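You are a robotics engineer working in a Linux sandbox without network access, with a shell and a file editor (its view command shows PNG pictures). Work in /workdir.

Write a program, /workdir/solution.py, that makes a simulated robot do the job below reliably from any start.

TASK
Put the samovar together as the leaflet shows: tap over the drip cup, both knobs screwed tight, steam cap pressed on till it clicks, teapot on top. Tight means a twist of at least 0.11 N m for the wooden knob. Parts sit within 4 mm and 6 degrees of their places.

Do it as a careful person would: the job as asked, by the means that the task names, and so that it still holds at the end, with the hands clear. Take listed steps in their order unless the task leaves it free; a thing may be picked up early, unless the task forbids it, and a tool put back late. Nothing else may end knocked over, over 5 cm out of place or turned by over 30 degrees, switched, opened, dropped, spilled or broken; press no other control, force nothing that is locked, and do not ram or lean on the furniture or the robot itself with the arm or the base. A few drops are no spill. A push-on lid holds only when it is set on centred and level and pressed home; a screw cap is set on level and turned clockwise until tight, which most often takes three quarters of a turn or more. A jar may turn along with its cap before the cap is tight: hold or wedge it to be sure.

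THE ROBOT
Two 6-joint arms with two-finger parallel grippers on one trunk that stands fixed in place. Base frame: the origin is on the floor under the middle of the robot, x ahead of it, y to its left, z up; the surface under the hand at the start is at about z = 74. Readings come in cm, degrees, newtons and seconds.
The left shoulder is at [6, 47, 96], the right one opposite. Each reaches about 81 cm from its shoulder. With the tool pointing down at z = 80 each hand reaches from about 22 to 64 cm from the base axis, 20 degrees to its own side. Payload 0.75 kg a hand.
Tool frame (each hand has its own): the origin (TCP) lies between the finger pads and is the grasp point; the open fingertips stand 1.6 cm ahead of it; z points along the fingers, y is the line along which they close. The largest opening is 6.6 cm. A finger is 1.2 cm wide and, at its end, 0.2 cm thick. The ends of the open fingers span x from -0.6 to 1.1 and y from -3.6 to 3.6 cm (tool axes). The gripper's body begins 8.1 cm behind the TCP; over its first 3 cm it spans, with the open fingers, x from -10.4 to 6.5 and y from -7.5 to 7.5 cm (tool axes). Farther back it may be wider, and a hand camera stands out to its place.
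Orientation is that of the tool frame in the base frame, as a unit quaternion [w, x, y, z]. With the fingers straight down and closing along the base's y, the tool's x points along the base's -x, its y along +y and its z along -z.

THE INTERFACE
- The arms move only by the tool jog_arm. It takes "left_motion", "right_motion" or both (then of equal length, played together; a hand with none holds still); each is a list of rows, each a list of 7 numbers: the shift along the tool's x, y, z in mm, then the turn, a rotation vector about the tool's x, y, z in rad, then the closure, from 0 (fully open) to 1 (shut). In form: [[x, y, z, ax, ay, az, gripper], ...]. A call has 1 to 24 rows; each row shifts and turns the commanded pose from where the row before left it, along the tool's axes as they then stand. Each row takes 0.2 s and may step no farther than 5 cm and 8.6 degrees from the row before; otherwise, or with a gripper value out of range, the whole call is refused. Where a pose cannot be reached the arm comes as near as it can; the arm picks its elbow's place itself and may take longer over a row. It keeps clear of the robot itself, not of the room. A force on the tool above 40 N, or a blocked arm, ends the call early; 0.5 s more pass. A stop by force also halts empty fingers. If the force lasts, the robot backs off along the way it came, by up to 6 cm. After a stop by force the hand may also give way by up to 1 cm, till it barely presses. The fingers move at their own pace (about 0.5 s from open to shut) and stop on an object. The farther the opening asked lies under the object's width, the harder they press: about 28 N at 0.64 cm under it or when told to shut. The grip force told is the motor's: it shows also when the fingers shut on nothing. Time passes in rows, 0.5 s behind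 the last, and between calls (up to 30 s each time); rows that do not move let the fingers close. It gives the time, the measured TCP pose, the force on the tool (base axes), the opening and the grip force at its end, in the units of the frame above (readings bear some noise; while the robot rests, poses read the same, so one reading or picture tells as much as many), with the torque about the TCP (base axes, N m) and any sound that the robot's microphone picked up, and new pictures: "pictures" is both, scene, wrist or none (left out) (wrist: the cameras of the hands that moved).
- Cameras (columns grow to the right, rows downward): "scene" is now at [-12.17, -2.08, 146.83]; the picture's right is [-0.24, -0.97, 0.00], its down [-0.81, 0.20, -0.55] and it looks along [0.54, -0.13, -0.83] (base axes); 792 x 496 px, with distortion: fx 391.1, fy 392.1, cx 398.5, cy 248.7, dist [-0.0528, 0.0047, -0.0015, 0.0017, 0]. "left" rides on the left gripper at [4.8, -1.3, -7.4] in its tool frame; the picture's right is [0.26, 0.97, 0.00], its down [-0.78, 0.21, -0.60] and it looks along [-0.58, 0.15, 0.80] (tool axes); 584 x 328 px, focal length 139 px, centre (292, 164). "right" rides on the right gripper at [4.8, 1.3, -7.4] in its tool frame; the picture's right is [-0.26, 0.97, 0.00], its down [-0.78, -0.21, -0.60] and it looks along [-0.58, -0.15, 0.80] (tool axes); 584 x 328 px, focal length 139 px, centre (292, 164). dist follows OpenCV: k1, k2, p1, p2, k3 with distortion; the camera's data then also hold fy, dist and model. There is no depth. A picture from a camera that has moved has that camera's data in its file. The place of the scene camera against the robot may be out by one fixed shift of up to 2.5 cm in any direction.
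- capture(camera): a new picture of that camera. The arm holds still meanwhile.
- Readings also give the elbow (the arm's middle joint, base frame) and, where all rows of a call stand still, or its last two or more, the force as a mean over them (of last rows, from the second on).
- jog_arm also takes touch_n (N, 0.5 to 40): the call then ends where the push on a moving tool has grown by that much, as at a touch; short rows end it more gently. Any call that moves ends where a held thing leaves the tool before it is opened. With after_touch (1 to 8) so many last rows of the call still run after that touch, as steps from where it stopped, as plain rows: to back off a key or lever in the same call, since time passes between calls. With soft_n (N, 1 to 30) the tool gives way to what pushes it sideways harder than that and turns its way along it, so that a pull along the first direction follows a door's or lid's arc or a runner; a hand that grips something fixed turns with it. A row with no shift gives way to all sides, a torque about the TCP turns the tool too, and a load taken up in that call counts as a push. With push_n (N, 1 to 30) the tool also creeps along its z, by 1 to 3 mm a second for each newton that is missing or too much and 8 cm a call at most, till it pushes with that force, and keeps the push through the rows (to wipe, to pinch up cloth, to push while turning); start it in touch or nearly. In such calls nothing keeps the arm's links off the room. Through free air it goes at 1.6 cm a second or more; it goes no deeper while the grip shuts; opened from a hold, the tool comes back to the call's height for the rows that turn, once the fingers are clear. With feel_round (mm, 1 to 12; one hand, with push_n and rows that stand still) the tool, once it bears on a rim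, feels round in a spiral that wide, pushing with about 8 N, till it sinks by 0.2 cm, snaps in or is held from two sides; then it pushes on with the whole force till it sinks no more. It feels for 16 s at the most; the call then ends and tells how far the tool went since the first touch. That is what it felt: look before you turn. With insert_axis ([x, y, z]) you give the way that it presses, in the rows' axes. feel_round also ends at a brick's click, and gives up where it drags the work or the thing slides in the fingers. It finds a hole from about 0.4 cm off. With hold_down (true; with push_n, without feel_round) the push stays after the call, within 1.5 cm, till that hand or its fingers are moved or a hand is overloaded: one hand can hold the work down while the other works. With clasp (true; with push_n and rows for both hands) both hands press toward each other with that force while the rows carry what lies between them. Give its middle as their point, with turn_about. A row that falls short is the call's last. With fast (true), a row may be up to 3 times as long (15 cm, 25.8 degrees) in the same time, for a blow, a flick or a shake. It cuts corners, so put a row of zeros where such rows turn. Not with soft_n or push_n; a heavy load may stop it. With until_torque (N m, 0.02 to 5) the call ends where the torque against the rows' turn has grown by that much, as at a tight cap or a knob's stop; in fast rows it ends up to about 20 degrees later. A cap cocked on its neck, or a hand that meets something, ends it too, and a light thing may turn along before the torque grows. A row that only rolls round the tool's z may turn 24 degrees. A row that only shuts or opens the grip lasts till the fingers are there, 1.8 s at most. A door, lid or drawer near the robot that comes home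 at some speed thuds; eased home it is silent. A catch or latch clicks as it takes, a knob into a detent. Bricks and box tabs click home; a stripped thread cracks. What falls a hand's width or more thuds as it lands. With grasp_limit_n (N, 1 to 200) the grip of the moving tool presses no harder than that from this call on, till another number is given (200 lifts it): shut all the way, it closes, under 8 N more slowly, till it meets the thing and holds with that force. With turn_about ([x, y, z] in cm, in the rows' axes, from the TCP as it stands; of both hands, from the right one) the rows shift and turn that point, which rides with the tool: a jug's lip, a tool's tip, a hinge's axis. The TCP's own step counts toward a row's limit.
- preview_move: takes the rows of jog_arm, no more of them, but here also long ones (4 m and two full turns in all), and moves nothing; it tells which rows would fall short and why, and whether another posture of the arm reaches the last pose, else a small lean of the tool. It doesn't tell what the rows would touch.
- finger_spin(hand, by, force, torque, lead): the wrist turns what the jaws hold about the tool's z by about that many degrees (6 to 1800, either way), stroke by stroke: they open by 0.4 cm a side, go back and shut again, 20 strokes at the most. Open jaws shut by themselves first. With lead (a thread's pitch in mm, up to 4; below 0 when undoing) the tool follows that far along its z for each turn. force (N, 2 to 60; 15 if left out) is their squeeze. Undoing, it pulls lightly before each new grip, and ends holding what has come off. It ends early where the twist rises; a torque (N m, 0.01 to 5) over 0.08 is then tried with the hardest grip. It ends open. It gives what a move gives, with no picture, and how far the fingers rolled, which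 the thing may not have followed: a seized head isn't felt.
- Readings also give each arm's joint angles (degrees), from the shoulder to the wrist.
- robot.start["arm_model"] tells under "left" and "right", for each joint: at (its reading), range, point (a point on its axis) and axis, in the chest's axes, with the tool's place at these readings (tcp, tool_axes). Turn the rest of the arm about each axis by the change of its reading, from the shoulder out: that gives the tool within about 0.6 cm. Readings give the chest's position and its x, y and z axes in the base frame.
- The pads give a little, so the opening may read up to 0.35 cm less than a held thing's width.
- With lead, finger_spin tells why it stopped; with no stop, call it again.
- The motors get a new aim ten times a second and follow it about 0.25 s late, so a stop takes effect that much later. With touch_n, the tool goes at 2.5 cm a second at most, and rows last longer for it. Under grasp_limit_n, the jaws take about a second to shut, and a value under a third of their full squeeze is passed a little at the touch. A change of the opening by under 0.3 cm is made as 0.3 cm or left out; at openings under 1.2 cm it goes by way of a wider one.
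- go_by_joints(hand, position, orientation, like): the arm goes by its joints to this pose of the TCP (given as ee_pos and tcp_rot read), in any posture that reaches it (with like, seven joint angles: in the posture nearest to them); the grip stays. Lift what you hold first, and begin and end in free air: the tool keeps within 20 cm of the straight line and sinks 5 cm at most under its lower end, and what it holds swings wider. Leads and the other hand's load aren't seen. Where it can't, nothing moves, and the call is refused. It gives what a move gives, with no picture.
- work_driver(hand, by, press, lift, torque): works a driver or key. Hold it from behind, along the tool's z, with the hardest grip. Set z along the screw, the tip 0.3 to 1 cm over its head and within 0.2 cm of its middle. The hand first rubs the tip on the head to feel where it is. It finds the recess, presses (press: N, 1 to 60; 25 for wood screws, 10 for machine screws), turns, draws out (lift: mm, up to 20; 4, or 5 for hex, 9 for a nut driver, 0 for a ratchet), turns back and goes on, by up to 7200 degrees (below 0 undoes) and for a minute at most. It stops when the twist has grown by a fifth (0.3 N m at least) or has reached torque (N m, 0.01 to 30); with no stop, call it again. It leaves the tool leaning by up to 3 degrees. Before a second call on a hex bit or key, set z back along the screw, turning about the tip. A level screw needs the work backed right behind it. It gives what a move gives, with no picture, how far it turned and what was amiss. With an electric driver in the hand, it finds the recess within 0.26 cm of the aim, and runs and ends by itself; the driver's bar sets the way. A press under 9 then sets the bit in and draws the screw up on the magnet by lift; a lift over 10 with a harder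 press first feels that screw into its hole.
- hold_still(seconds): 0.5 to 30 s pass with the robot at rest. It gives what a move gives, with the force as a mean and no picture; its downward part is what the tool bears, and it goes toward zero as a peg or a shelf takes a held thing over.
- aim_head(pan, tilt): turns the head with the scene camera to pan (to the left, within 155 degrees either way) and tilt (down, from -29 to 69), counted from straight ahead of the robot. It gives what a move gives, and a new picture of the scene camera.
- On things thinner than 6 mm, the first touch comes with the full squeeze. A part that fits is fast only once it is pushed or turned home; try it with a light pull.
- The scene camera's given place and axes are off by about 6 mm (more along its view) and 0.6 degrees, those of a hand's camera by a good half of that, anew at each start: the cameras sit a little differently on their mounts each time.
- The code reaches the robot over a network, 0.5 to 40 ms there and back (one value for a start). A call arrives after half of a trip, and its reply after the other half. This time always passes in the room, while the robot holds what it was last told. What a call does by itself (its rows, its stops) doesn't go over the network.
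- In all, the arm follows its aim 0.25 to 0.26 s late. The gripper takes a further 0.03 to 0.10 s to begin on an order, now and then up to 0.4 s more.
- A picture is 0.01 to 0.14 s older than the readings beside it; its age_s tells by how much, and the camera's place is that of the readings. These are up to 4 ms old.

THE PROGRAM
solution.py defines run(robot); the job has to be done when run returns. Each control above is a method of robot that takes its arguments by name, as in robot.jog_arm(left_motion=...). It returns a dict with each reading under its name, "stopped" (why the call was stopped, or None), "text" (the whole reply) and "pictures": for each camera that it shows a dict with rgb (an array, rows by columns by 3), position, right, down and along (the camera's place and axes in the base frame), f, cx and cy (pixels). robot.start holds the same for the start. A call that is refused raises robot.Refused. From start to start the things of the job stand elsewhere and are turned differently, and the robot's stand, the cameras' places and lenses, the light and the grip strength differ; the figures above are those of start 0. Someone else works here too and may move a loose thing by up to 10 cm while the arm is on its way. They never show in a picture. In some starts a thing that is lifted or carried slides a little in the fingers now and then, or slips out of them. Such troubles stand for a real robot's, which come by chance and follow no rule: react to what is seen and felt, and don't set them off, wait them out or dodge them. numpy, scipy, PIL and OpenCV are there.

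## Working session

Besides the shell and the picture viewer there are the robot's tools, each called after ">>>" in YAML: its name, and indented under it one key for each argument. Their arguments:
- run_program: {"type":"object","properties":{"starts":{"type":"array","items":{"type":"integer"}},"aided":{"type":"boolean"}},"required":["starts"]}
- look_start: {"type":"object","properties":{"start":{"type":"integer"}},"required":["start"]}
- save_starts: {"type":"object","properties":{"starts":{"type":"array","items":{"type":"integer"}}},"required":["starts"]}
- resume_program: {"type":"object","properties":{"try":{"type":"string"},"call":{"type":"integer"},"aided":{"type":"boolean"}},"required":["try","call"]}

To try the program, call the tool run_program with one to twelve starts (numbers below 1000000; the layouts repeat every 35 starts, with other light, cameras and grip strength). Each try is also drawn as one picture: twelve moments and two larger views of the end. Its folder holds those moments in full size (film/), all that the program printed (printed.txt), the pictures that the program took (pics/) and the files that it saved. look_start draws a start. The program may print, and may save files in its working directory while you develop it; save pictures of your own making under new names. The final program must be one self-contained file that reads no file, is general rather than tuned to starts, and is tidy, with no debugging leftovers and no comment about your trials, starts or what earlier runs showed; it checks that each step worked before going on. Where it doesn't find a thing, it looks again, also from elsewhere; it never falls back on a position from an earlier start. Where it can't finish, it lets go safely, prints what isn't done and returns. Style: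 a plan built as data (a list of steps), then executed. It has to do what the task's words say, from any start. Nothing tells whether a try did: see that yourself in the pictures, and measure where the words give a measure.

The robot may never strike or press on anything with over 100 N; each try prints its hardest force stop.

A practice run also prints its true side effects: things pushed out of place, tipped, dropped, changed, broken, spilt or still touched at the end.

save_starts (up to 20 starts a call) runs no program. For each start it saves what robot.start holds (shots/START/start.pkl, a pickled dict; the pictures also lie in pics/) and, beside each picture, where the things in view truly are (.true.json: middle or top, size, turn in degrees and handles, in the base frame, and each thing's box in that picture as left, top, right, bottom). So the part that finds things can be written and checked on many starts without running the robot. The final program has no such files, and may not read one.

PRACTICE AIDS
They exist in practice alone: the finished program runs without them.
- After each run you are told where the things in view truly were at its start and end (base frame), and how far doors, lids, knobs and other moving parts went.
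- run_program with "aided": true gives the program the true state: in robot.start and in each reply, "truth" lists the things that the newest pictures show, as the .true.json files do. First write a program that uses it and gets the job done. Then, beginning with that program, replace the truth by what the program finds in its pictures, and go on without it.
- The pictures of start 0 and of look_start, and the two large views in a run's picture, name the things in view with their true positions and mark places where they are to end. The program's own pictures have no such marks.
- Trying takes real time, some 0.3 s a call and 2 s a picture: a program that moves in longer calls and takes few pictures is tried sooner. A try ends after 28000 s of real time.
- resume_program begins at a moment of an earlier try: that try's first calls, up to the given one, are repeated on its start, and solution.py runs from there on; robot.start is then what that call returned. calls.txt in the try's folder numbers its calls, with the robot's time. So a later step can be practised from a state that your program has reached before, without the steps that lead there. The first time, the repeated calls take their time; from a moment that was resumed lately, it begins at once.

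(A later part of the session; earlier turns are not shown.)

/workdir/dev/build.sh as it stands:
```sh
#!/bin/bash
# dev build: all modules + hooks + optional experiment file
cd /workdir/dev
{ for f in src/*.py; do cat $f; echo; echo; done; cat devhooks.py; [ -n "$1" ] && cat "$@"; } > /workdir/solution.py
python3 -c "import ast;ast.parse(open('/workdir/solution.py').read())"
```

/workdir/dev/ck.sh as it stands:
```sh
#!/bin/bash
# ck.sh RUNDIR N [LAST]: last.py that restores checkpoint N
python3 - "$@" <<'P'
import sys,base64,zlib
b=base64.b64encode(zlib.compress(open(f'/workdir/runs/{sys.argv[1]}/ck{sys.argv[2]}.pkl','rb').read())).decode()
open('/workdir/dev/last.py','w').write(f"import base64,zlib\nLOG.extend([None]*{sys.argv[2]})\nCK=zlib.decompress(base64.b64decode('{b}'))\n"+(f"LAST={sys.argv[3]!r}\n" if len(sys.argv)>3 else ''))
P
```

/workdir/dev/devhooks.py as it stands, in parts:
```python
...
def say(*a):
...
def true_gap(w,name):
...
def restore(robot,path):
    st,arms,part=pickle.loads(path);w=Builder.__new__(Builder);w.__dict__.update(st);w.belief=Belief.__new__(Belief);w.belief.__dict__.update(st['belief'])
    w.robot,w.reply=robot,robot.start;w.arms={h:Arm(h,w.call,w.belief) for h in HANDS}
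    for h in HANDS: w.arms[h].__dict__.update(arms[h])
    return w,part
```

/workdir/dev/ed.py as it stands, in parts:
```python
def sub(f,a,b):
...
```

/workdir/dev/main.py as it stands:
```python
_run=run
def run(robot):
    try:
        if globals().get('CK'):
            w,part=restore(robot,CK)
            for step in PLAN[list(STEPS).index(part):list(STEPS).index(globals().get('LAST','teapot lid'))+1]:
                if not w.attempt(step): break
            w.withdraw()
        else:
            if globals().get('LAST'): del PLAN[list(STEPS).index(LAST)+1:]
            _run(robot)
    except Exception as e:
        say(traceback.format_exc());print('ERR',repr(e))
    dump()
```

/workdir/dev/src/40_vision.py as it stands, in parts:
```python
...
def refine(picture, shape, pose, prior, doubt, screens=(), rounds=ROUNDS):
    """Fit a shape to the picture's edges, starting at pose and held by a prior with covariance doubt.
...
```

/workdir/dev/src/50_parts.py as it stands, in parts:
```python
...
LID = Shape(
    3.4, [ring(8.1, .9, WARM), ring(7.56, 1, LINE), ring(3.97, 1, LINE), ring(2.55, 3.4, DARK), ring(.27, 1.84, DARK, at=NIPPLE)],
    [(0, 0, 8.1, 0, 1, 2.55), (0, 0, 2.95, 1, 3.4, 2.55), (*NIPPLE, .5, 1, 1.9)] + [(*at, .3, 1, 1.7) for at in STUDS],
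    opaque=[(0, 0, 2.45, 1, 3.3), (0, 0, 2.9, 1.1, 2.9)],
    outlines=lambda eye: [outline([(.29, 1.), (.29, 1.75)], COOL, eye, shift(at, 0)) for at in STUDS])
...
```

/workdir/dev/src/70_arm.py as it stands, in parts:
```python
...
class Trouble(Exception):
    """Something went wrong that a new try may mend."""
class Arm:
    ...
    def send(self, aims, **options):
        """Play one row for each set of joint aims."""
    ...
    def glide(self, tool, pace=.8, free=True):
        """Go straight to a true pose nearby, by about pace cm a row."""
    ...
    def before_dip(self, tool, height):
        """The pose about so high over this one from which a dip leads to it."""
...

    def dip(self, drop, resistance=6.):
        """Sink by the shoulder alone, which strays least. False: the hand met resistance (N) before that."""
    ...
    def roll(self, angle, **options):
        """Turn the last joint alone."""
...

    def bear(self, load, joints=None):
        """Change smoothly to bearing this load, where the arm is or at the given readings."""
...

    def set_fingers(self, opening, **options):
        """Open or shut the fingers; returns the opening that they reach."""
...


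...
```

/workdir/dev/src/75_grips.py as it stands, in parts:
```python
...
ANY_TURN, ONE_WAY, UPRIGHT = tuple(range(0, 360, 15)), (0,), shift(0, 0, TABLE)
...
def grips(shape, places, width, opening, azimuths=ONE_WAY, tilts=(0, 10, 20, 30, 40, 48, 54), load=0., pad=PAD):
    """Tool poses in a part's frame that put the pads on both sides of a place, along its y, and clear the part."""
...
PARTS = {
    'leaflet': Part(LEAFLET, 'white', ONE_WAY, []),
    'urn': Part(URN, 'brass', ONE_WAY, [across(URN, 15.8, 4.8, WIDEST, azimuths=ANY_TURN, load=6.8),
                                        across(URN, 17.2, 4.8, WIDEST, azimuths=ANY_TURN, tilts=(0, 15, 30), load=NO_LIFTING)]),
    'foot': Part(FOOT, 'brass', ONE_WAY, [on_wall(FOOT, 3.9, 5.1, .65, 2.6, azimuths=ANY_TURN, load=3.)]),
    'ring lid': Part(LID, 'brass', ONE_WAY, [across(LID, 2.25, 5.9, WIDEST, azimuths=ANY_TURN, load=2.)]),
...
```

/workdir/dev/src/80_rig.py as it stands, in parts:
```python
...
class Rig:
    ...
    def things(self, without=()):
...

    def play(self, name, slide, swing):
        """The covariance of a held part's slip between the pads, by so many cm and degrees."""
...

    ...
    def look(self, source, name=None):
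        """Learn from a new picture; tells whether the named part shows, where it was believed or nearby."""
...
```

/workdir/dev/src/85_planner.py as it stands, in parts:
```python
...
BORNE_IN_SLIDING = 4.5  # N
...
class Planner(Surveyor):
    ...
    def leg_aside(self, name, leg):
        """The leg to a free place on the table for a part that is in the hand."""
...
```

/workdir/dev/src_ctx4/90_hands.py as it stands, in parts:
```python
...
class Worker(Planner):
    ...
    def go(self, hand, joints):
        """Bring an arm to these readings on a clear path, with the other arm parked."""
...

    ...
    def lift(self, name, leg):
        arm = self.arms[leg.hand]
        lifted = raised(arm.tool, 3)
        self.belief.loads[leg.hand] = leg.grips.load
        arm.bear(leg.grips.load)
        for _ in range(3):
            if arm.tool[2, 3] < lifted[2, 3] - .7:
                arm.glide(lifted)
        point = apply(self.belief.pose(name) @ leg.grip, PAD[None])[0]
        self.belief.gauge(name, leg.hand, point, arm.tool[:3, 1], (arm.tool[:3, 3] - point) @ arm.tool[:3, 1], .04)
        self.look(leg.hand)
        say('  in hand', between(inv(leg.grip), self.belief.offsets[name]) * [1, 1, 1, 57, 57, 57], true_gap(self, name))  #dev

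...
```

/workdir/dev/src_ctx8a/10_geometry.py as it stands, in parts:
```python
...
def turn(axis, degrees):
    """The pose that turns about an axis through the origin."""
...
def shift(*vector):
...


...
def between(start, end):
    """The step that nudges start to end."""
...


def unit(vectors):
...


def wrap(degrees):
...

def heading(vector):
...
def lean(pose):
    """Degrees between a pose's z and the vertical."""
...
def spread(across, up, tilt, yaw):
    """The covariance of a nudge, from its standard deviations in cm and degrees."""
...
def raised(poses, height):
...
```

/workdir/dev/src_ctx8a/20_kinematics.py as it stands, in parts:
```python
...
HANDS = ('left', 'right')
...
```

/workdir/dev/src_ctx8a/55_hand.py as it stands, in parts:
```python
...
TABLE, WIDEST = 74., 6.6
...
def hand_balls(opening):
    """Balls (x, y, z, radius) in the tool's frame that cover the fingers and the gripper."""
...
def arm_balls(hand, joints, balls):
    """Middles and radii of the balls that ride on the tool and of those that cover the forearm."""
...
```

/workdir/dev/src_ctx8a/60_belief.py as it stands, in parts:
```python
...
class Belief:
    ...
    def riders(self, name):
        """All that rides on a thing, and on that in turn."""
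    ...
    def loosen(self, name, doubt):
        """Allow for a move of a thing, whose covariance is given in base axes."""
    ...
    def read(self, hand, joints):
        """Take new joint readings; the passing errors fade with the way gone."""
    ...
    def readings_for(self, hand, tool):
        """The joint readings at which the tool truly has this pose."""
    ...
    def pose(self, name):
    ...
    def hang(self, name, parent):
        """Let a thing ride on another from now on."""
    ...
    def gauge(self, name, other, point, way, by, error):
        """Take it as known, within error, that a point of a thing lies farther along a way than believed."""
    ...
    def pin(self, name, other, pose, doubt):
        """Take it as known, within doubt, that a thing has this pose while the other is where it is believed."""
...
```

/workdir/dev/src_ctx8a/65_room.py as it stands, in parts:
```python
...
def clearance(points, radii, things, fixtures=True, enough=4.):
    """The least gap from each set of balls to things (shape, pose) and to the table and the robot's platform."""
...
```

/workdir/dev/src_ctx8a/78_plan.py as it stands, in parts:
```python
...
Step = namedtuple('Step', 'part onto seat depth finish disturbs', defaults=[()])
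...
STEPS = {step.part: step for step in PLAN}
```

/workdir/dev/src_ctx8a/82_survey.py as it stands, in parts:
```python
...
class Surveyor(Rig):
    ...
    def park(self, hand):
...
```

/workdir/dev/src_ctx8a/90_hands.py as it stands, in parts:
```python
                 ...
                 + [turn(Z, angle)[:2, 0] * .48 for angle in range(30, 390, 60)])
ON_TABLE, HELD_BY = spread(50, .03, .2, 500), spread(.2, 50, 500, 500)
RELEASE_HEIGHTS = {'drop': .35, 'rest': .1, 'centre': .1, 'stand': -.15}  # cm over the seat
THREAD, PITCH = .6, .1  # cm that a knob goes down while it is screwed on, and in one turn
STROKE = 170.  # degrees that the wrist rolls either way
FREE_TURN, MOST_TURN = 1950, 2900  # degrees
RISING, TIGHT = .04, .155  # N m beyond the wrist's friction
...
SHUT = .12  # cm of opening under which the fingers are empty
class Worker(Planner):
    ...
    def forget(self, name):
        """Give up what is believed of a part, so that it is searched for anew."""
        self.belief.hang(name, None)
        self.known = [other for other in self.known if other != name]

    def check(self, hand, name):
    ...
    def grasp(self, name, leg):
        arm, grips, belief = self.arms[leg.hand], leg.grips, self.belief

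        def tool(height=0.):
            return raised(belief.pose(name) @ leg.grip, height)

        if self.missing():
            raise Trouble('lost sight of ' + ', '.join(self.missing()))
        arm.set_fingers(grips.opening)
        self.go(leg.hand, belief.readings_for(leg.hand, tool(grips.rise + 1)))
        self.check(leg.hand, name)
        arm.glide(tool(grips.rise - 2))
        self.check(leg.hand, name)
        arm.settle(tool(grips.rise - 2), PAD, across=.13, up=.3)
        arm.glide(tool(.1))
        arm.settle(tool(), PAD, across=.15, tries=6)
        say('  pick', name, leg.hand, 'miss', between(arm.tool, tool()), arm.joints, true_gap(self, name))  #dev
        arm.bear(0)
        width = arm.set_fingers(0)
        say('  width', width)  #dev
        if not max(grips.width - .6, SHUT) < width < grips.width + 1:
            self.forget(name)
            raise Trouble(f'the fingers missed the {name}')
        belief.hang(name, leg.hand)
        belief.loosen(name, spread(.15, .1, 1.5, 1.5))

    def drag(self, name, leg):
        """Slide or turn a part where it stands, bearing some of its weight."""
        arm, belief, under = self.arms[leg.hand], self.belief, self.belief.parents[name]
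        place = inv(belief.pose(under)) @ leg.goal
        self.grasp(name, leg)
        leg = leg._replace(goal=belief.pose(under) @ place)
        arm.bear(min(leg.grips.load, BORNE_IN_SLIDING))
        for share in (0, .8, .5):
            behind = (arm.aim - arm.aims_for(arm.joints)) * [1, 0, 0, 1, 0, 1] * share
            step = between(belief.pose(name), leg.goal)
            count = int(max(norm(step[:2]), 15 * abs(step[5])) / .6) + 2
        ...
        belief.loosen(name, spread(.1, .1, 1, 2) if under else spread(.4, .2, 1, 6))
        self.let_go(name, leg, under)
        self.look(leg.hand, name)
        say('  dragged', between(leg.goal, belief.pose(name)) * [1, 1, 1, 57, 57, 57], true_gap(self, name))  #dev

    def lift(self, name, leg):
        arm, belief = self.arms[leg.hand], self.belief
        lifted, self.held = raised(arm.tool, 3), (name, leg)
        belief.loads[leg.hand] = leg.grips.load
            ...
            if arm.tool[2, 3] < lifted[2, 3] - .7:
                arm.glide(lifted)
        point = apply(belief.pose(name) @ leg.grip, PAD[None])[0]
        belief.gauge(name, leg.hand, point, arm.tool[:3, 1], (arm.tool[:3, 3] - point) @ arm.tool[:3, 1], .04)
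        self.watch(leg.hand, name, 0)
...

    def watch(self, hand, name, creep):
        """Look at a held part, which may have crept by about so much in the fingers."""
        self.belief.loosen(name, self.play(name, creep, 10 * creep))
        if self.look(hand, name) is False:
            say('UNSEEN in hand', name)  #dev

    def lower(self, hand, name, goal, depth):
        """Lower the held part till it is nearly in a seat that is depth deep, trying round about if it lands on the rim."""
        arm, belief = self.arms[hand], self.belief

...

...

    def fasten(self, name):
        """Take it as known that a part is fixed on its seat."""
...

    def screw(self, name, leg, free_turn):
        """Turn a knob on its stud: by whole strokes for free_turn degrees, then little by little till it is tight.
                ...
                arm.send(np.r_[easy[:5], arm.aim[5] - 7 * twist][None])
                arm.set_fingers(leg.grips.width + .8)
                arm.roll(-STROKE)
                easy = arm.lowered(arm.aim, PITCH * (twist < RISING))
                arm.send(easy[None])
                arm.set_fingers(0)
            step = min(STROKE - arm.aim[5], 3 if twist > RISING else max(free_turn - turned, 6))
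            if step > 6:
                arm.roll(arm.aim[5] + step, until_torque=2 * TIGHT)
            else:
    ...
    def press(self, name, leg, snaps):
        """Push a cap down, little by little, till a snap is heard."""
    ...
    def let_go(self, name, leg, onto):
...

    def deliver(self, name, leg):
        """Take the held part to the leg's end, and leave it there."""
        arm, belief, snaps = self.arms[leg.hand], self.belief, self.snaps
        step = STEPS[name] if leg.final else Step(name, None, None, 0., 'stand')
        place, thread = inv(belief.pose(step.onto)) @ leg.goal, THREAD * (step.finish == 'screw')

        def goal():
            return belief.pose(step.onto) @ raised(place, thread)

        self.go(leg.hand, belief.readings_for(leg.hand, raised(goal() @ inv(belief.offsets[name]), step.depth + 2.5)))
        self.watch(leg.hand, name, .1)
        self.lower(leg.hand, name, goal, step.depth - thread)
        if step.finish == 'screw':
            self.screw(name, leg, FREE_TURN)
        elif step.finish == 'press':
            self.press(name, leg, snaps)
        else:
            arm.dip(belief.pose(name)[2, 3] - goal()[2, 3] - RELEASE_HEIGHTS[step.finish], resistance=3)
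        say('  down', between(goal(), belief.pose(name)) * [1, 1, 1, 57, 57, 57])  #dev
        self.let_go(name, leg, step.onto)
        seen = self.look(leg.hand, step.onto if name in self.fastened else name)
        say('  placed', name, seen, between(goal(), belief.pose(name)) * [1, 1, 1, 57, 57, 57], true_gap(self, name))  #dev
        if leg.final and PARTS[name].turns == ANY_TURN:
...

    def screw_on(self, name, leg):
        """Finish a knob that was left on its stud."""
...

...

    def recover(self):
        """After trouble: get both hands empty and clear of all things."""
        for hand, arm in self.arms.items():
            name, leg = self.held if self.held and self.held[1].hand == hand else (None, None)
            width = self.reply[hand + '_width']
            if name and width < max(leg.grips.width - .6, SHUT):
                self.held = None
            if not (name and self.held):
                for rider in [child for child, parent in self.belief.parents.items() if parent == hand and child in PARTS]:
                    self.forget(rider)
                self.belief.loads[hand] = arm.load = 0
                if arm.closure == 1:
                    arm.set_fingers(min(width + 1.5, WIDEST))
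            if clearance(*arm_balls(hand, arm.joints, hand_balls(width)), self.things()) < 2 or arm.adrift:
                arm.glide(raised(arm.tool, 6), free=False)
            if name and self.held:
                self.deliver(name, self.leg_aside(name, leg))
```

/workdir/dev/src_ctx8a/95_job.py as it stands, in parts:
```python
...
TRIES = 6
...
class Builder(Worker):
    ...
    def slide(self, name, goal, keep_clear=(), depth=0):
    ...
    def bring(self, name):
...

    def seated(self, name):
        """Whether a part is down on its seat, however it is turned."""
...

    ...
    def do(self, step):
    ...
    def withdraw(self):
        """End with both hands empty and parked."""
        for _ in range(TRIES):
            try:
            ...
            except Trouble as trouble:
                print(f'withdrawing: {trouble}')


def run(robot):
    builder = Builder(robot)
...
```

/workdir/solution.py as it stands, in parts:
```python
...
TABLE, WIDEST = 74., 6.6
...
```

```bash
cd /workdir/dev; cp -r src src_ctx9a
cat > src/88_approach.py <<'E'
# ---------------------------------------------------------------- approach

POKES = np.array([(0, 0)] * 2 + [turn(Z, angle)[:2, 0] * .27 for angle in (0, 180, 60, 240, 120, 300)]
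                 + [turn(Z, angle)[:2, 0] * .48 for angle in range(30, 390, 60)])
THREAD, PITCH = .6, .1  # cm that a knob goes down while it is screwed on, and in one turn


class Approach:
    """A held part on its way down into a seat that is depth deep, at a place in the frame of what it goes onto."""

    def __init__(self, rig, hand, name, onto, place, depth):
        self.rig, self.belief, self.arm = rig, rig.belief, rig.arms[hand]
        self.name, self.onto, self.place, self.depth = name, onto, place, depth

    @property
    def goal(self):
        return self.belief.pose(self.onto) @ self.place

    @property
    def height(self):
        return self.belief.pose(self.name)[2, 3] - self.goal[2, 3]

    def tool(self, height, aside=(0, 0)):
        """The tool's pose that has the part so high over its goal."""
        return shift(aside, height) @ self.goal @ inv(self.belief.offsets[self.name])

    def settle(self, tool, across, up):
        self.arm.settle(tool, self.belief.offsets[self.name][:3, 3], across, up)
        say('  settled', between(self.goal, self.belief.pose(self.name)) * [1, 1, 1, 57, 57, 57], true_gap(self.rig, self.name))  #dev

    def hover(self):
        self.arm.glide(self.tool(self.depth + 1))
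        self.rig.watch(self.arm.hand, self.name, .03)

    def aim(self, aside=(0, 0), across=.07):
        """Come to where a dip leads to the seat's mouth, or so far aside from it."""
        start = self.arm.before_dip(self.tool(self.depth - .12, aside), .62)
        self.arm.glide(start)
        self.settle(start, across, .2)

    def poke(self, aside):
        """Let the part down till it is just inside the seat, or on its rim."""
        self.aim(aside)
        self.arm.dip(self.height - self.depth + .5)
        say('  poke', aside, between(self.goal, self.belief.pose(self.name)) * [1, 1, 1, 57, 57, 57], true_gap(self.rig, self.name))  #dev

    def insert(self):
        """Lower the part till it is nearly home, trying round about if it lands on the rim."""
        for count, aside in enumerate(POKES):
            if count % 3 == 0:
                self.hover()
            self.poke(aside)
            say(f'  sunk {self.depth - self.height:.2f}')  #dev
            if self.depth - self.height > min(.33, .55 * self.depth):
                break
        else:
            raise Trouble(f'the {self.name} does not go in')
        for _ in range(int(2.5 * self.depth)):
            if self.height > .85:
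                self.arm.glide(self.tool(max(self.height - .7, .5), aside), free=False)
        if self.height > 1:
            raise Trouble(f'the {self.name} sticks')

    def hooked(self):
        """Whether the lid comes along when the knob is lifted a little; if so, both are set down again."""
        lid, down = self.belief.pose(self.onto), self.arm.tool
        self.arm.glide(raised(down, .9), free=False)
        picture = self.rig.picture(self.arm.hand)
        lifted = refine(picture, LID, raised(lid, .2), lid, spread(.2, .4, 3, 2), self.rig.things([self.onto]))[0]
        say('  hooked?', ((lifted - lid) @ self.place)[2, 3], self.arm.tool[2, 3] - down[2, 3], true_gap(self.rig, self.onto))  #dev
        if ((lifted - lid) @ self.place)[2, 3] < .35:
            return False
        self.arm.glide(raised(down, -.1), free=False)
        return True

    def catch_thread(self):
        """Set a knob on its stud. It is on if it sinks deeper than it did beside the hole, or if it holds the lid."""
        self.hover()
        sideways, outward = unit(self.arm.tool[:2, 1]), self.goal[:2, 3] - self.belief.pose(self.onto)[:2, 3]
        self.poke(np.copysign(.6, sideways @ outward) * sideways)
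        self.belief.gauge(self.name, self.onto, self.belief.pose(self.name)[:3, 3], Z, self.depth - self.height, .02)
        on_tip = self.arm.joints
        for aside in POKES:
            if self.hooked():
                return
            self.hover()
            self.poke(aside)
            say(f'  sunk {self.belief.tool(self.arm.hand, on_tip)[0][2, 3] - self.arm.tool[2, 3]:.2f}')  #dev
            if self.belief.tool(self.arm.hand, on_tip)[0][2, 3] - self.arm.tool[2, 3] > SUNK:
                return
        raise Trouble(f'the {self.name} does not find its stud')
E
python3 - <<'E'
from ed import sub
import re
p='90_hands.py'
s=open('src/'+p).read()
a=s.index('POKES = ');b=s.index('ON_TABLE, HELD_BY')
s=s[:a]+s[b:]
s=s.replace("THREAD, PITCH = .6, .1  # cm that a knob goes down while it is screwed on, and in one turn\n","")
a=s.index('    def lower(self');b=s.index('    def fasten(')
s=s[:a]+s[b:]
a=s.index('    def watch(self');b=s.index('    def fasten(')
s=s[:a]+s[b:]
open('src/'+p,'w').write(s)
sub('88_approach.py',"in one turn\n","in one turn\nSUNK = .11  # cm by which a knob on its stud lies lower than on the stud's tip\n")
open('src/80_rig.py','a').write('''
    def watch(self, hand, name, creep):
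        """Look at a held part, which may have crept by about so much in the fingers."""
        self.belief.loosen(name, self.play(name, creep, 10 * creep))
        if self.look(hand, name) is False:  #dev
            say('UNSEEN in hand', name)  #dev
        return  #dev
        self.look(hand, name)
''')
sub(p,"RELEASE_HEIGHTS = {'drop': .35, 'rest': .1, 'centre': .1, 'stand': -.15}","RELEASE_HEIGHTS = {'drop': .35, 'rest': .25, 'centre': .25, 'stand': -.15}")
sub(p,'''        """Give up what is believed of a part, so that it is searched for anew."""
        self.belief.hang(name, None)
        self.known = [other for other in self.known if other != name]
''','''        """Give up what is believed of a part, so that it is searched for anew; one that bears others stays under them."""
        if not self.belief.riders(name):
            self.belief.hang(name, None)
            self.known = [other for other in self.known if other != name]

    def rest_on_seat(self, name):
        """Take it as known that a part is down on its seat, however it is turned."""
        step = STEPS[name]
        seat = raised(self.seat(name), THREAD * (step.finish == 'screw'))
        seat = seat @ turn(Z, heading((inv(seat) @ self.belief.pose(name))[:3, 0]))
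        self.belief.pin(name, step.onto, seat, spread(50 if step.finish == 'centre' else .15, .05, 1, 500))

    def lose(self, name):
        """A part has left the fingers: it lies in its seat if it was just over that, else who knows where."""
        step = STEPS[name]
        offset = (self.belief.pose(name) - self.seat(name))[:3, 3] if step.onto in self.done else np.full(3, np.inf)
        if norm(offset[:2]) < 1.5 and offset[2] < step.depth + 1:
            self.belief.hang(name, step.onto)
            self.belief.loosen(name, spread(.4, 3, 5, 3))
            self.rest_on_seat(name)
        else:
            self.belief.hang(name, None)
            self.forget(name)

    def confirm(self, hand, name):
        """Look whether a part that has left the fingers lies where it is believed; in doubt, with the head too."""
        if self.look(hand, name) is False and not self.belief.riders(name):
            say('UNCONFIRMED', name)  #dev
            self.park(hand)
            if not self.look('scene', name):
                self.forget(name)
                raise Trouble(f'the {name} is not where it was left')
''')
sub(p,'''        arm.bear(0)
        width = arm.set_fingers(0)
''','''        arm.bear(0)
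        self.handled.add(name)
        width = arm.set_fingers(0)
''')
sub(p,'''"""Slide or turn a part where it stands, bearing some of its weight."""''','''"""Turn a part on its seat, or slide it on the table, bearing some of its weight."""''')
sub(p,"arm.bear(min(leg.grips.load, BORNE_IN_SLIDING))","arm.bear(0 if under else min(leg.grips.load, BORNE_IN_SLIDING))")
sub(p,'''        self.let_go(name, leg, under)
        self.look(leg.hand, name)
''','''        self.let_go(name, leg, under)
        if under:
            self.rest_on_seat(name)
        self.look(leg.hand, name)
''')
sub(p,"lifted, self.held = raised(arm.tool, 3), (name, leg)","lifted = raised(arm.tool, 3)")
sub(p,'''                arm.glide(lifted)
''','''                arm.glide(lifted)
        self.held = name, leg
''')
sub(p,'''                arm.set_fingers(leg.grips.width + .8)
                arm.roll(-STROKE)
''','''                holding = arm.tool
                arm.set_fingers(leg.grips.width + .8)
                say('  sprang', (arm.tool - holding)[:3, 3])  #dev
                if norm((arm.tool - holding)[:2, 3]) > .2:
                    arm.settle(holding, across=.12, up=.3)
                arm.roll(-STROKE)
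''')
sub(p,'''                arm.send(easy[None])
                arm.set_fingers(0)
''','''                arm.send(easy[None])
                if arm.set_fingers(0) < leg.grips.width - .6:
                    self.forget(name)
                    raise Trouble(f'the {name} has come off its stud')
''')
s=open('src/'+p).read()
a=s.index('    def deliver(');b=s.index('    def screw_on(')
s=s[:a]+'''    def deliver(self, name, leg):
        """Take the held part to the leg's end, and leave it there."""
        belief, snaps = self.belief, self.snaps
        step = STEPS[name] if leg.final else Step(name, None, None, 0., 'stand')
        place, thread = inv(belief.pose(step.onto)) @ leg.goal, THREAD * (step.finish == 'screw')
        approach = Approach(self, leg.hand, name, step.onto, raised(place, thread), step.depth - thread)
        self.go(leg.hand, belief.readings_for(leg.hand, approach.tool(step.depth + 2.5)))
        self.watch(leg.hand, name, .1)
        if step.finish == 'screw':
            approach.catch_thread()
            self.screw(name, leg, FREE_TURN)
        elif step.finish == 'press':
            approach.insert()
            self.press(name, leg, snaps)
        else:
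            approach.set_down(RELEASE_HEIGHTS[step.finish], step.finish == 'centre')
        say('  down', between(approach.goal, belief.pose(name)) * [1, 1, 1, 57, 57, 57])  #dev
        self.let_go(name, leg, step.onto)
        self.confirm(leg.hand, step.onto if name in self.fastened else name)
        say('  placed', name, between(approach.goal, belief.pose(name)) * [1, 1, 1, 57, 57, 57], true_gap(self, name))  #dev

'''+s[b:]
a=s.index('    def recover(')
s=s[:a]+'''    def recover(self):
        """After trouble: get both hands empty and clear of all things."""
        for hand, arm in self.arms.items():
            name, leg = self.held if self.held and self.held[1].hand == hand else (None, None)
            width, lost = self.reply[hand + '_width'], []
            if name and width < max(leg.grips.width - .6, SHUT):
                name = self.held = None
            if not name:
                lost = [part for part in PARTS if self.belief.parents.get(part) == hand]
                for part in lost:
                    self.lose(part)
                self.belief.loads[hand] = arm.load = 0
                if arm.closure == 1:
                    arm.set_fingers(min(width + 1.5, WIDEST))
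            if clearance(*arm_balls(hand, arm.joints, hand_balls(width)), self.things()) < 2 or arm.adrift:
                arm.glide(raised(arm.tool, 6), free=False)
            if name:
                self.deliver(name, self.leg_aside(name, leg))
            for part in set(lost) & set(self.known):
                self.confirm(hand, part)
'''
open('src/'+p,'w').write(s)
sub('88_approach.py','''    def hooked(self):''','''    def set_down(self, height, centred):
        """Bring the part to so high over its goal; where its seat will not centre it, the arm has to."""
        if self.depth:
            self.insert()
        else:
            self.hover()
            self.aim(across=.3)
        if centred:
            self.rig.watch(self.arm.hand, self.name, .02)
            self.settle(self.tool(height), .07, .1)
        else:
            self.arm.dip(self.height - height, resistance=3)

    def hooked(self):''')
p='95_job.py'
s=open('src/'+p).read()
a=s.index('    def seated(');b=s.index('    def do(')
s=s[:a]+'''    def seated(self, name, strictness):
        """Whether a part is down on its seat, however it is turned."""
        step = STEPS[name]
        if self.belief.parents[name] != step.onto or step.finish in ('screw', 'press'):
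            return name in self.fastened
        if step.finish == 'centre':
            for hand in HANDS:
                self.park(hand)
            self.look('scene')
        offset = inv(self.seat(name)) @ self.belief.pose(name)
        say('  misfit', name, between(np.eye(4), offset) * [1, 1, 1, 57, 57, 57], true_gap(self, name))  #dev
        room = .4 * max(strictness, .7) if step.finish == 'centre' else 1.2
        if (offset[2, 3] > .45 or lean(offset) > 4.5 or norm(offset[:2, 3]) > room) and not self.belief.riders(name):
            return False
        self.rest_on_seat(name)
        return True

    def askew(self, name):
        """By how many degrees a seated part is turned from how it ought to be."""
        turns, offset = PARTS[name].turns, inv(self.seat(name)) @ self.belief.pose(name)
        return 0 if turns == ANY_TURN else min(wrap(heading(offset[:3, 0]) - np.array(turns)), key=abs)

    def put(self, name):
        """Bring a part to its seat, and set it right there, to within a share of what the task allows."""
        self.done = [other for other in self.done if other != name]
        for strictness in (.55, .55, .65, .8, 1):
            if not self.seated(name, strictness):
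                self.bring(name)
            elif abs(self.askew(name)) > 6 * strictness:
                self.slide(name, self.belief.pose(name) @ turn(Z, -self.askew(name)), depth=2)
            else:
                if PARTS[name].turns == ANY_TURN:
                    self.belief.offsets[name] = self.belief.offsets[name] @ turn(Z, -heading(self.belief.offsets[name][:3, 0]))
                return self.done.append(name)
        raise Trouble(f'the {name} does not sit well')

'''+s[b:]
s=s.replace('''                print(f'withdrawing: {trouble}')
''','''                print(f'withdrawing: {trouble}')
                if tries == TRIES - 3 and self.held:
                    self.abandon()
''').replace('''        """End with both hands empty and parked."""
        for _ in range(TRIES):''','''        """End with both hands empty and parked."""
        for tries in range(TRIES):''')
open('src/'+p,'w').write(s)
E
sed -n '/def withdraw/,$p' src/95_job.py
```

```text
    def withdraw(self):
        """End with both hands empty and parked."""
        for tries in range(TRIES):
            try:
                self.recover()
                for hand in HANDS:
                    self.park(hand)
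                return
            except Trouble as trouble:
                print(f'withdrawing: {trouble}')
                if tries == TRIES - 3 and self.held:
                    self.abandon()


def run(robot):
    builder = Builder(robot)
    builder.wake()
    for step in PLAN:
        if not builder.attempt(step):
            break
    builder.withdraw()
    undone = builder.loose()
    print('Not done: ' + ', '.join(undone) if undone else 'The samovar is put together.')
```

```bash
cd /workdir/dev; python3 - <<'E'
from ed import sub
p='95_job.py'
sub(p,'''                if tries == TRIES - 3 and self.held:
                    self.abandon()
''','')
sub(p,'''"""End with both hands empty and parked."""
        for tries in range(TRIES):
            try:
''','''"""End with both hands empty and parked; what can't be put aside is lowered till it touches, and let go."""
        for tries in range(TRIES):
            try:
                if self.held and tries > 2:
                    (name, leg), self.held = self.held, None
                    self.arms[leg.hand].dip(self.belief.pose(name)[2, 3] - TABLE)
''')
s=open('devhooks.py').read()
s=s.replace("    w.robot,w.reply=robot,robot.start;","    w.__dict__.setdefault('handled',set())\n    w.robot,w.reply=robot,robot.start;")
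open('devhooks.py','w').write(s)
E
echo > last.py; ./build.sh main.py last.py; python3 -m pyflakes ../solution.py 2>&1 | head; cat pp.sh; cat paper.py | head -60; ls /workdir/runs | tail -14; ls /workdir/runs/027_start109 | head -30
```

```text
python3.13: No module named pyflakes
export OMP_NUM_THREADS=1 OPENBLAS_NUM_THREADS=1; (python3 paper.py $1 $(seq 0 2 34) > /tmp/p0 2>/tmp/e0 & python3 paper.py $1 $(seq 1 2 34) > /tmp/p1 2>/tmp/e1; wait); sort -n /tmp/p0 /tmp/p1 | cut -c1-330; tail -n 4 /tmp/e0 /tmp/e1
exec(open('lib.py').read())
import time
def say(*a): pass
def checkpoint(*a): pass
class Fake:
    def __init__(s,n): s.start=pickle.load(open(f'/workdir/shots/{n}/start.pkl','rb'))
class B(Builder):
    def carry(s,name,leg):
        s.log.append(f"{name[-4:] if 'lid' not in name else name[0]+'lid'}{leg.hand[0].upper()}{'' if leg.final else '~'}")
        s.belief.enter(name,inv(s.belief.pose(STEPS[name].onto))@leg.goal if leg.final else leg.goal,np.eye(6)*1e-6,STEPS[name].onto if leg.final else None)
        if leg.final:
            s.fastened.append(name)
            if PARTS[name].turns==ANY_TURN: s.belief.offsets[name]=shift(STEPS[name].seat)
    def drag(s,name,leg): s.log.append(f'slide-{name}');s.belief.enter(name,leg.goal,np.eye(6)*1e-6)
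    def park(s,h): pass
    def look(s,*a): pass
import json
for n in map(int,sys.argv[1:]):
    t0=time.time();w=B(Fake(n));w.log=[];k=0;T={}
    for f in sorted(glob.glob(f'/workdir/shots/{n}/pics/*.true.json')):
        d=json.load(open(f));d=d if isinstance(d,list) else next(v for v in d.values() if isinstance(v,list))
        for t in d: T[t['name']+str(t['centre'])]=t
    for t in T.values():
        m=TN.get(t['name'])
        if m=='knob': m=('first knob','second knob')[k];k+=1
        if m: w.belief.enter(m,tpose(t),np.eye(6)*1e-6);w.known.append(m)
        elif t['name']=='leaflet': w.belief.enter('leaflet',shift(t['centre'][:2],74)@turn(Z,t['yaw']),np.eye(6)*1e-6);w.known.append('leaflet')
    if w.missing(): print(n,'missing',w.missing());continue
    x=w.belief.pose('key block')[0,3]-11;w.table=np.array([[x,-62],[90,-62],[90,62],[x,62]],float)
    try:
        for st in PLAN: w.do(st)
        print(n,'OK',len(w.log),*[l for l in w.log if '~' in l or 'slide' in l],f'{time.time()-t0:.0f}s',flush=True)
    except Trouble as e: print(n,'FAIL',e,*w.log,flush=True)
025_start72
026_start72
027_start101
027_start102
027_start103
027_start104
027_start105
027_start106
027_start108
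027_start109
027_start110
027_start111
027_start113
027_start117
calls.txt
ck18.pkl
ck215.pkl
ck254.pkl
ck292.pkl
ck3.pkl
ck342.pkl
ck358.pkl
ck397.pkl
ck452.pkl
ck601.pkl
ck744.pkl
ck789.pkl
ck831.pkl
ck896.pkl
film
film.png
log.pkl
pics
printed.txt
say.txt
solution.py
```

```bash
cd /workdir/dev; cat lib.py | head; grep STEP ../runs/027_start109/say.txt; (nohup bash pp.sh > /tmp/pp.out 2>&1 &); ./ck.sh 027_start109 452 'first knob'; echo "SUNK=9" >> last.py; ./build.sh main.py last.py
```

```text
import glob,sys
for f in sorted(glob.glob('/workdir/dev/src/*.py'))+['/workdir/dev/devhooks.py']: exec(compile(open(f).read(),f,'exec'))
from mont import montage
def say(*a): pass
SH={n:(KNOB if n=='knob' else PARTS[n].shape) for n in TN.values()}
def load(run):
    d=glob.glob(f'/workdir/runs/{run}*')[0];return pickle.load(open(d+'/log.pkl','rb'))
def mask(p,tool,w):
    for hull, side in itertools.product(FINGER_HULLS, (1, -1)):
        c=apply(tool,(np.array(hull)+Y*w/2)*[1,side,1]);cv2.fillConvexPoly(p.free,cv2.convexHull(np.clip(p.project(c),-3e3,3e3).astype(np.int32)),0)
[3] STEP foot t 4.4
[18] STEP foot t 57.9
[215] STEP ash pan t 368.5
[254] STEP grate t 433.0
[292] STEP urn t 492.6
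[342] STEP tap key t 577.2
[358] STEP tap key t 603.5
[397] STEP ring lid t 655.1
[452] STEP first knob t 738.2
[601] STEP second knob t 947.5
[744] STEP steam cap t 1139.4
[789] STEP crown t 1201.9
[831] STEP teapot t 1262.2
[896] STEP teapot lid t 1367.9
```

>>> resume_program:
  try: "027_start109"
  call: 452
  aided: true

```text
start 109: the program ran to its end; ended at 920 s after 138 calls; force stops 0; side effects: none; picture: runs/028_start109/film.png
truly, at the start (base frame, cm): samovar foot middle [58.5, 12.5, 77.1], turned -77.0 degrees; ash pan middle [36.0, 0.6, 75.0], turned 161.0 degrees; iron grate middle [28.3, -15.7, 75.4], turned -56.0 degrees; samovar urn middle [53.6, 38.7, 82.9], turned -173.0 degrees; ring lid middle [51.8, -7.0, 75.7], turned 99.0 degrees; samovar crown middle [51.5, -24.5, 76.2], turned 113.0 degrees; small teapot middle [35.4, -31.7, 77.9], turned 117.0 degrees; small teapot lid middle [47.8, -44.4, 75.6], turned 104.0 degrees; tap key middle [32.9, 48.4, 77.1], turned 40.0 degrees; wooden knob middle [30.9, 22.3, 75.2], turned -166.0 degrees; wooden knob middle [27.7, 14.8, 75.2], turned -142.0 degrees; steam cap middle [40.8, 18.9, 75.0], turned 122.0 degrees; key block middle [30.0, 41.0, 75.1], turned -90.0 degrees
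truly, at the end (base frame, cm): samovar foot middle [25.7, 1.8, 77.1], turned -48.0 degrees; samovar urn middle [27.2, 3.6, 88.3], turned -51.0 degrees; ring lid middle [30.1, 6.0, 93.5], turned -57.0 degrees; samovar crown middle [51.5, -24.5, 76.2], turned 113.0 degrees; small teapot middle [35.4, -31.7, 77.9], turned 117.0 degrees; small teapot lid middle [47.8, -44.4, 75.6], turned 104.0 degrees; tap key middle [20.7, -1.8, 86.7], turned -50.0 degrees; wooden knob middle [33.4, 0.8, 94.6], turned 151.0 degrees; wooden knob middle [39.2, 27.3, 75.8], turned -111.0 degrees; steam cap middle [40.8, 18.9, 75.0], turned 122.0 degrees; key block middle [30.0, 41.0, 75.1], turned -90.0 degrees
```

```bash
cd /workdir/runs/028_start109; grep -v "spot\|inch\|dip " say.txt | cut -c1-230 | head -70
```

```text
[452] STEP first knob t 738.2
[452] LEG first knob left cost 0.9 True [30. 25. 74.] -> [34.  1. 93.] yaw -3 lean 0 tilt 0
[461]   pick first knob left miss [-0.01  0.01 -0.13 -0.    0.    0.  ] [ -41.75   20.12  126.25   -0.68   33.4  -106.52] TRUE z [74.0, 77.6] c [30.2, 25.2, 75.8] tilt 0 yaw -94.0 belief-err [ 0.03  0.05 -0.03]
[463]   width 2.33
[466]   in hand [-0.06  0.04  0.17 -0.54 -0.79 -0.13] TRUE z [77.2, 80.8] c [30.6, 24.9, 79.0] tilt 1 yaw -94.0 belief-err [ 0.04  0.05 -0.05]
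[473] UNSEEN in hand first knob
[474]   settled [ 0.43  0.32  0.71 -0.67 -0.47  0.  ] TRUE z [94.1, 97.8] c [34.7, 1.5, 96.0] tilt 1 yaw 156.0 belief-err [ 0.14 -0.01 -0.1 ]
[481]   poke [0.45 0.4 ] [ 0.5   0.16  0.11 -0.42 -0.21  0.04] TRUE z [93.6, 97.2] c [34.8, 1.3, 95.4] tilt 1 yaw 156.0 belief-err [ 0.11  0.03 -0.1 ]
[483]   hooked? 0.08381049900069273 0.8592112338284608 TRUE z [91.8, 95.2] c [30.2, 5.9, 93.5] tilt 0 yaw -48.0 belief-err [ 0.1  -0.09 -0.01]
[485] UNSEEN in hand first knob
[487]   settled [-0.04 -0.06  0.66 -0.51 -0.33  0.07] TRUE z [94.0, 97.7] c [34.3, 1.0, 95.8] tilt 1 yaw 156.0 belief-err [0.07 0.11 0.04]
[493]   poke [0. 0.] [ 0.06 -0.13  0.07 -0.07 -0.13  0.08] TRUE z [93.4, 97.0] c [34.4, 1.0, 95.2] tilt 0 yaw 156.0 belief-err [0.08 0.04 0.05]
[493]   sunk 0.11
[495]   hooked? 0.6397808550843082 0.7033308468228938 TRUE z [91.9, 95.9] c [30.3, 5.6, 93.9] tilt 2 yaw -49.0 belief-err [ 0.01  0.22 -0.41]
[498]   TURN 179 0.01 0.000 [0.3, 1.0, 0.0] [-0.05 -0.11  4.02]
[500]   sprang [-0.05 -0.04 -0.03]
[504]   TURN 519 0.04 0.000 [-2.3, 4.6, 0.5] [-0.16 -0.15  4.26]
[506]   sprang [0.1  0.03 0.09]
[510]   TURN 859 0.02 0.003 [-1.4, 1.2, 0.2] [-0.06 -0.1   3.93]
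[512]   sprang [0.01 0.01 0.38]
[516]   TURN 1199 0.03 0.005 [-1.9, 2.0, -0.7] [-0.04 -0.1   4.05]
[518]   sprang [-0.01  0.02  0.  ]
[522]   TURN 1539 0.04 0.000 [0.8, -2.5, 3.3] [-0.11 -0.25  3.74]
[524]   sprang [0.17 0.17 0.02]
[529]   TURN 1879 0.03 0.003 [0.5, -0.7, -1.2] [-0.31 -0.41  3.65]
[531]   sprang [ 0.23  0.15 -0.21]
[536]   TURN 1950 0.0 -0.007 [0.0, -2.4, -0.5] [-0.5  -0.36  3.8 ]
[559]   TURN 2088 0.06 0.042 [-1.0, -0.2, 0.0] [-0.15 -0.03  3.76]
[571]   TURN 2157 0.12 0.057 [0.5, -2.5, -1.4] [-0.32 -0.18  3.79]
[572]   TURN 2160 0.13 0.090 [-2.1, -0.7, -1.6] [-0.35 -0.19  3.79]
[574]   sprang [0.41 0.25 0.01]
[579]   TURN 2163 0.14 0.100 [2.0, -5.3, 4.5] [-0.48 -0.24  3.73]
[580]   TURN 2166 0.19 0.123 [1.2, -3.4, 2.4] [-0.52 -0.27  3.73]
[581]   TURN 2169 0.13 0.123 [-2.3, -0.7, -0.8] [-0.64 -0.27  3.75]
[582]   TURN 2172 0.21 0.147 [1.1, -4.6, 2.4] [-0.74 -0.36  3.73]
[583]   TURN 2175 0.25 0.162 [-3.1, -1.3, 0.4] [-0.77 -0.32  3.76]
[583]   down [  0.     0.    -0.6    0.17   0.25 -44.77]
[585]   opened [  -0.21   -0.01    0.7    -1.51    1.05 -161.44]
[587]   placed first knob [  0.     0.    -0.6    0.31   0.25 -44.77] TRUE z [92.8, 96.4] c [33.4, 0.8, 94.6] tilt 0 yaw 151.0 belief-err [0.59 0.26 0.01]
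[587]   misfit urn [-0.    0.14  0.02 -0.17 -0.41 -2.85] TRUE z [79.4, 97.2] c [27.2, 3.6, 88.3] tilt 0 yaw -51.0 belief-err [ 0.04 -0.09 -0.02]
[587]   misfit tap key [-0.12 -0.02  0.03 -0.69 -0.19  0.71] TRUE z [83.6, 89.9] c [20.7, -1.8, 86.7] tilt 0 yaw -50.0 belief-err [-0.08 -0.02 -0.02]
[587]   misfit ring lid [-0.02 -0.02  0.03  0.38  0.13 -0.83] TRUE z [91.8, 95.2] c [30.1, 6.0, 93.5] tilt 0 yaw -57.0 belief-err [ 0.02 -0.1   0.  ]
```

```bash
cd /workdir/runs/028_start109; grep  "^\[\(47[0-3]\|48[45]\|58[5-9]\)\]" say.txt | cut -c1-230 | head -70; grep -c UNSEEN ../027*/say.txt; cd /workdir/dev; python3 views.py 028_start109 587
```

```text
[471]     spot ring lid    ok  d16 sh0.89 n165/163 sur0.3 [ 0.02 -0.02 -0.01] [ 0.1 -0.3 -0.4] true-fit [-0.08  0.14  0.02] yaw 1 tilt 0
[471]     spot urn         BAD d28 sh0.42 n63/62 sur0.2 [ 0.02  0.02 -0.04] [-0.2  0.1  0. ] true-fit [-0.1   0.1   0.07] yaw -1 tilt 0
[471]     spot first knob  ok  d12 sh0.46 n41/39 sur0.2 [-0.01  0.03 -0.08] [0.3 0.1 0. ] true-fit [-0.05 -0.03  0.07] yaw 159 tilt 2
[471]     spot tap key     BAD d26 sh0.35 n46/44 sur0.5 [-0.09 -0.07  0.07] [-0.  -0.2  0.1] true-fit [-0.05  0.19 -0.03] yaw -1 tilt 0
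[473]     spot ring lid    ok  d14 sh0.94 n131/139 sur0.6 [-0.05  0.09  0.05] [0.  0.1 0. ] true-fit [-0.02  0.03 -0.04] yaw 0 tilt 0
[473]     spot urn         BAD d26 sh0.40 n52/52 sur0.2 [0.01 0.02 0.02] [-0.2  0.1  0. ] true-fit [-0.1   0.1   0.01] yaw -1 tilt 0
[473]     spot first knob  BAD d12 sh0.38 n41/41 sur0.1 [ 0.02 -0.02 -0.05] [ 0.1 -0.1 -0. ] true-fit [-0.05 -0.01  0.05] yaw 160 tilt 1
[473]     spot tap key     ok  d24 sh0.55 n28/30 sur0.4 [-0.08 -0.01  0.07] [ 0.3 -0.1 -0. ] true-fit [-0.06  0.13 -0.03] yaw -1 tilt 0
[473]     spot first knob  BAD d12 sh0.42 n39/41 sur0.1 [ 0.09 -0.07 -0.18] [0.5 0.  0. ] true-fit [-0.16  0.02  0.19] yaw 160 tilt 1
[473] UNSEEN in hand first knob
[485]     spot ring lid    ok  d14 sh0.92 n139/139 sur0.1 [-0.01  0.    0.05] [ 0.1 -0.  -0.2] true-fit [-0.09  0.08 -0.04] yaw 1 tilt 0
[485]     spot urn         BAD d26 sh0.41 n50/50 sur0.2 [0.02 0.02 0.03] [-0.2  0.2  0. ] true-fit [-0.1  0.1  0. ] yaw -1 tilt 0
[485]     spot first knob  BAD d12 sh0.36 n38/41 sur0.2 [-0.03 -0.02 -0.02] [-0.4 -0.1 -0. ] true-fit [-0.07 -0.04 -0.01] yaw 159 tilt 1
[485]     spot tap key     ok  d24 sh0.50 n28/28 sur0.1 [-0.02 -0.02  0.03] [ 0.1 -0.1 -0. ] true-fit [-0.1   0.14 -0.02] yaw -1 tilt 0
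[485]     spot first knob  BAD d12 sh0.44 n41/41 sur0.4 [ 0.14 -0.12 -0.29] [0.6 0.1 0. ] true-fit [-0.25  0.04  0.27] yaw 159 tilt 1
[485] UNSEEN in hand first knob
[585]   opened [  -0.21   -0.01    0.7    -1.51    1.05 -161.44]
[587]     spot ring lid    ok  d20 sh0.65 n148/153 sur2.8 [-0.01  0.2   0.07] [ 0.1 -0.2  4.3] true-fit [-0.12 -0.06 -0.06] yaw -7 tilt 0
[587]     spot urn         ok  d32 sh0.73 n99/118 sur0.5 [-0.01  0.07  0.02] [ 0.3  0.  -1.8] true-fit [-0.07  0.03  0.01] yaw -1 tilt 0
[587]     spot foot        ok  d37 sh0.46 n52/50 sur1.1 [ 0.17  0.   -0.05] [ 0.2 -0.2  0.3] true-fit [-0.18 -0.1   0.09] yaw -1 tilt 0
[587]     spot first knob  BAD d17 sh0.14 n51/60 sur0.4 [-0.03 -0.06 -0.06] [ 0.2  0.  -0.5] true-fit [-0.55 -0.2   0.05] yaw -157 tilt 0
[587]     spot tap key     BAD d30 sh0.42 n40/39 sur0.7 [ 0.08 -0.08 -0.04] [ 0.4 -0.  -0.2] true-fit [-0.02  0.09  0.05] yaw -0 tilt 0
[587]   placed first knob [  0.     0.    -0.6    0.31   0.25 -44.77] TRUE z [92.8, 96.4] c [33.4, 0.8, 94.6] tilt 0 yaw 151.0 belief-err [0.59 0.26 0.01]
[587]   misfit urn [-0.    0.14  0.02 -0.17 -0.41 -2.85] TRUE z [79.4, 97.2] c [27.2, 3.6, 88.3] tilt 0 yaw -51.0 belief-err [ 0.04 -0.09 -0.02]
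[587]   misfit tap key [-0.12 -0.02  0.03 -0.69 -0.19  0.71] TRUE z [83.6, 89.9] c [20.7, -1.8, 86.7] tilt 0 yaw -50.0 belief-err [-0.08 -0.02 -0.02]
[587]   misfit ring lid [-0.02 -0.02  0.03  0.38  0.13 -0.83] TRUE z [91.8, 95.2] c [30.1, 6.0, 93.5] tilt 0 yaw -57.0 belief-err [ 0.02 -0.1   0.  ]
../027_start101/say.txt:24
../027_start102/say.txt:4
../027_start103/say.txt:0
../027_start104/say.txt:7
../027_start105/say.txt:0
../027_start106/say.txt:0
../027_start108/say.txt:0
../027_start109/say.txt:9
../027_start110/say.txt:10
../027_start111/say.txt:1
../027_start113/say.txt:7
../027_start117/say.txt:10
```

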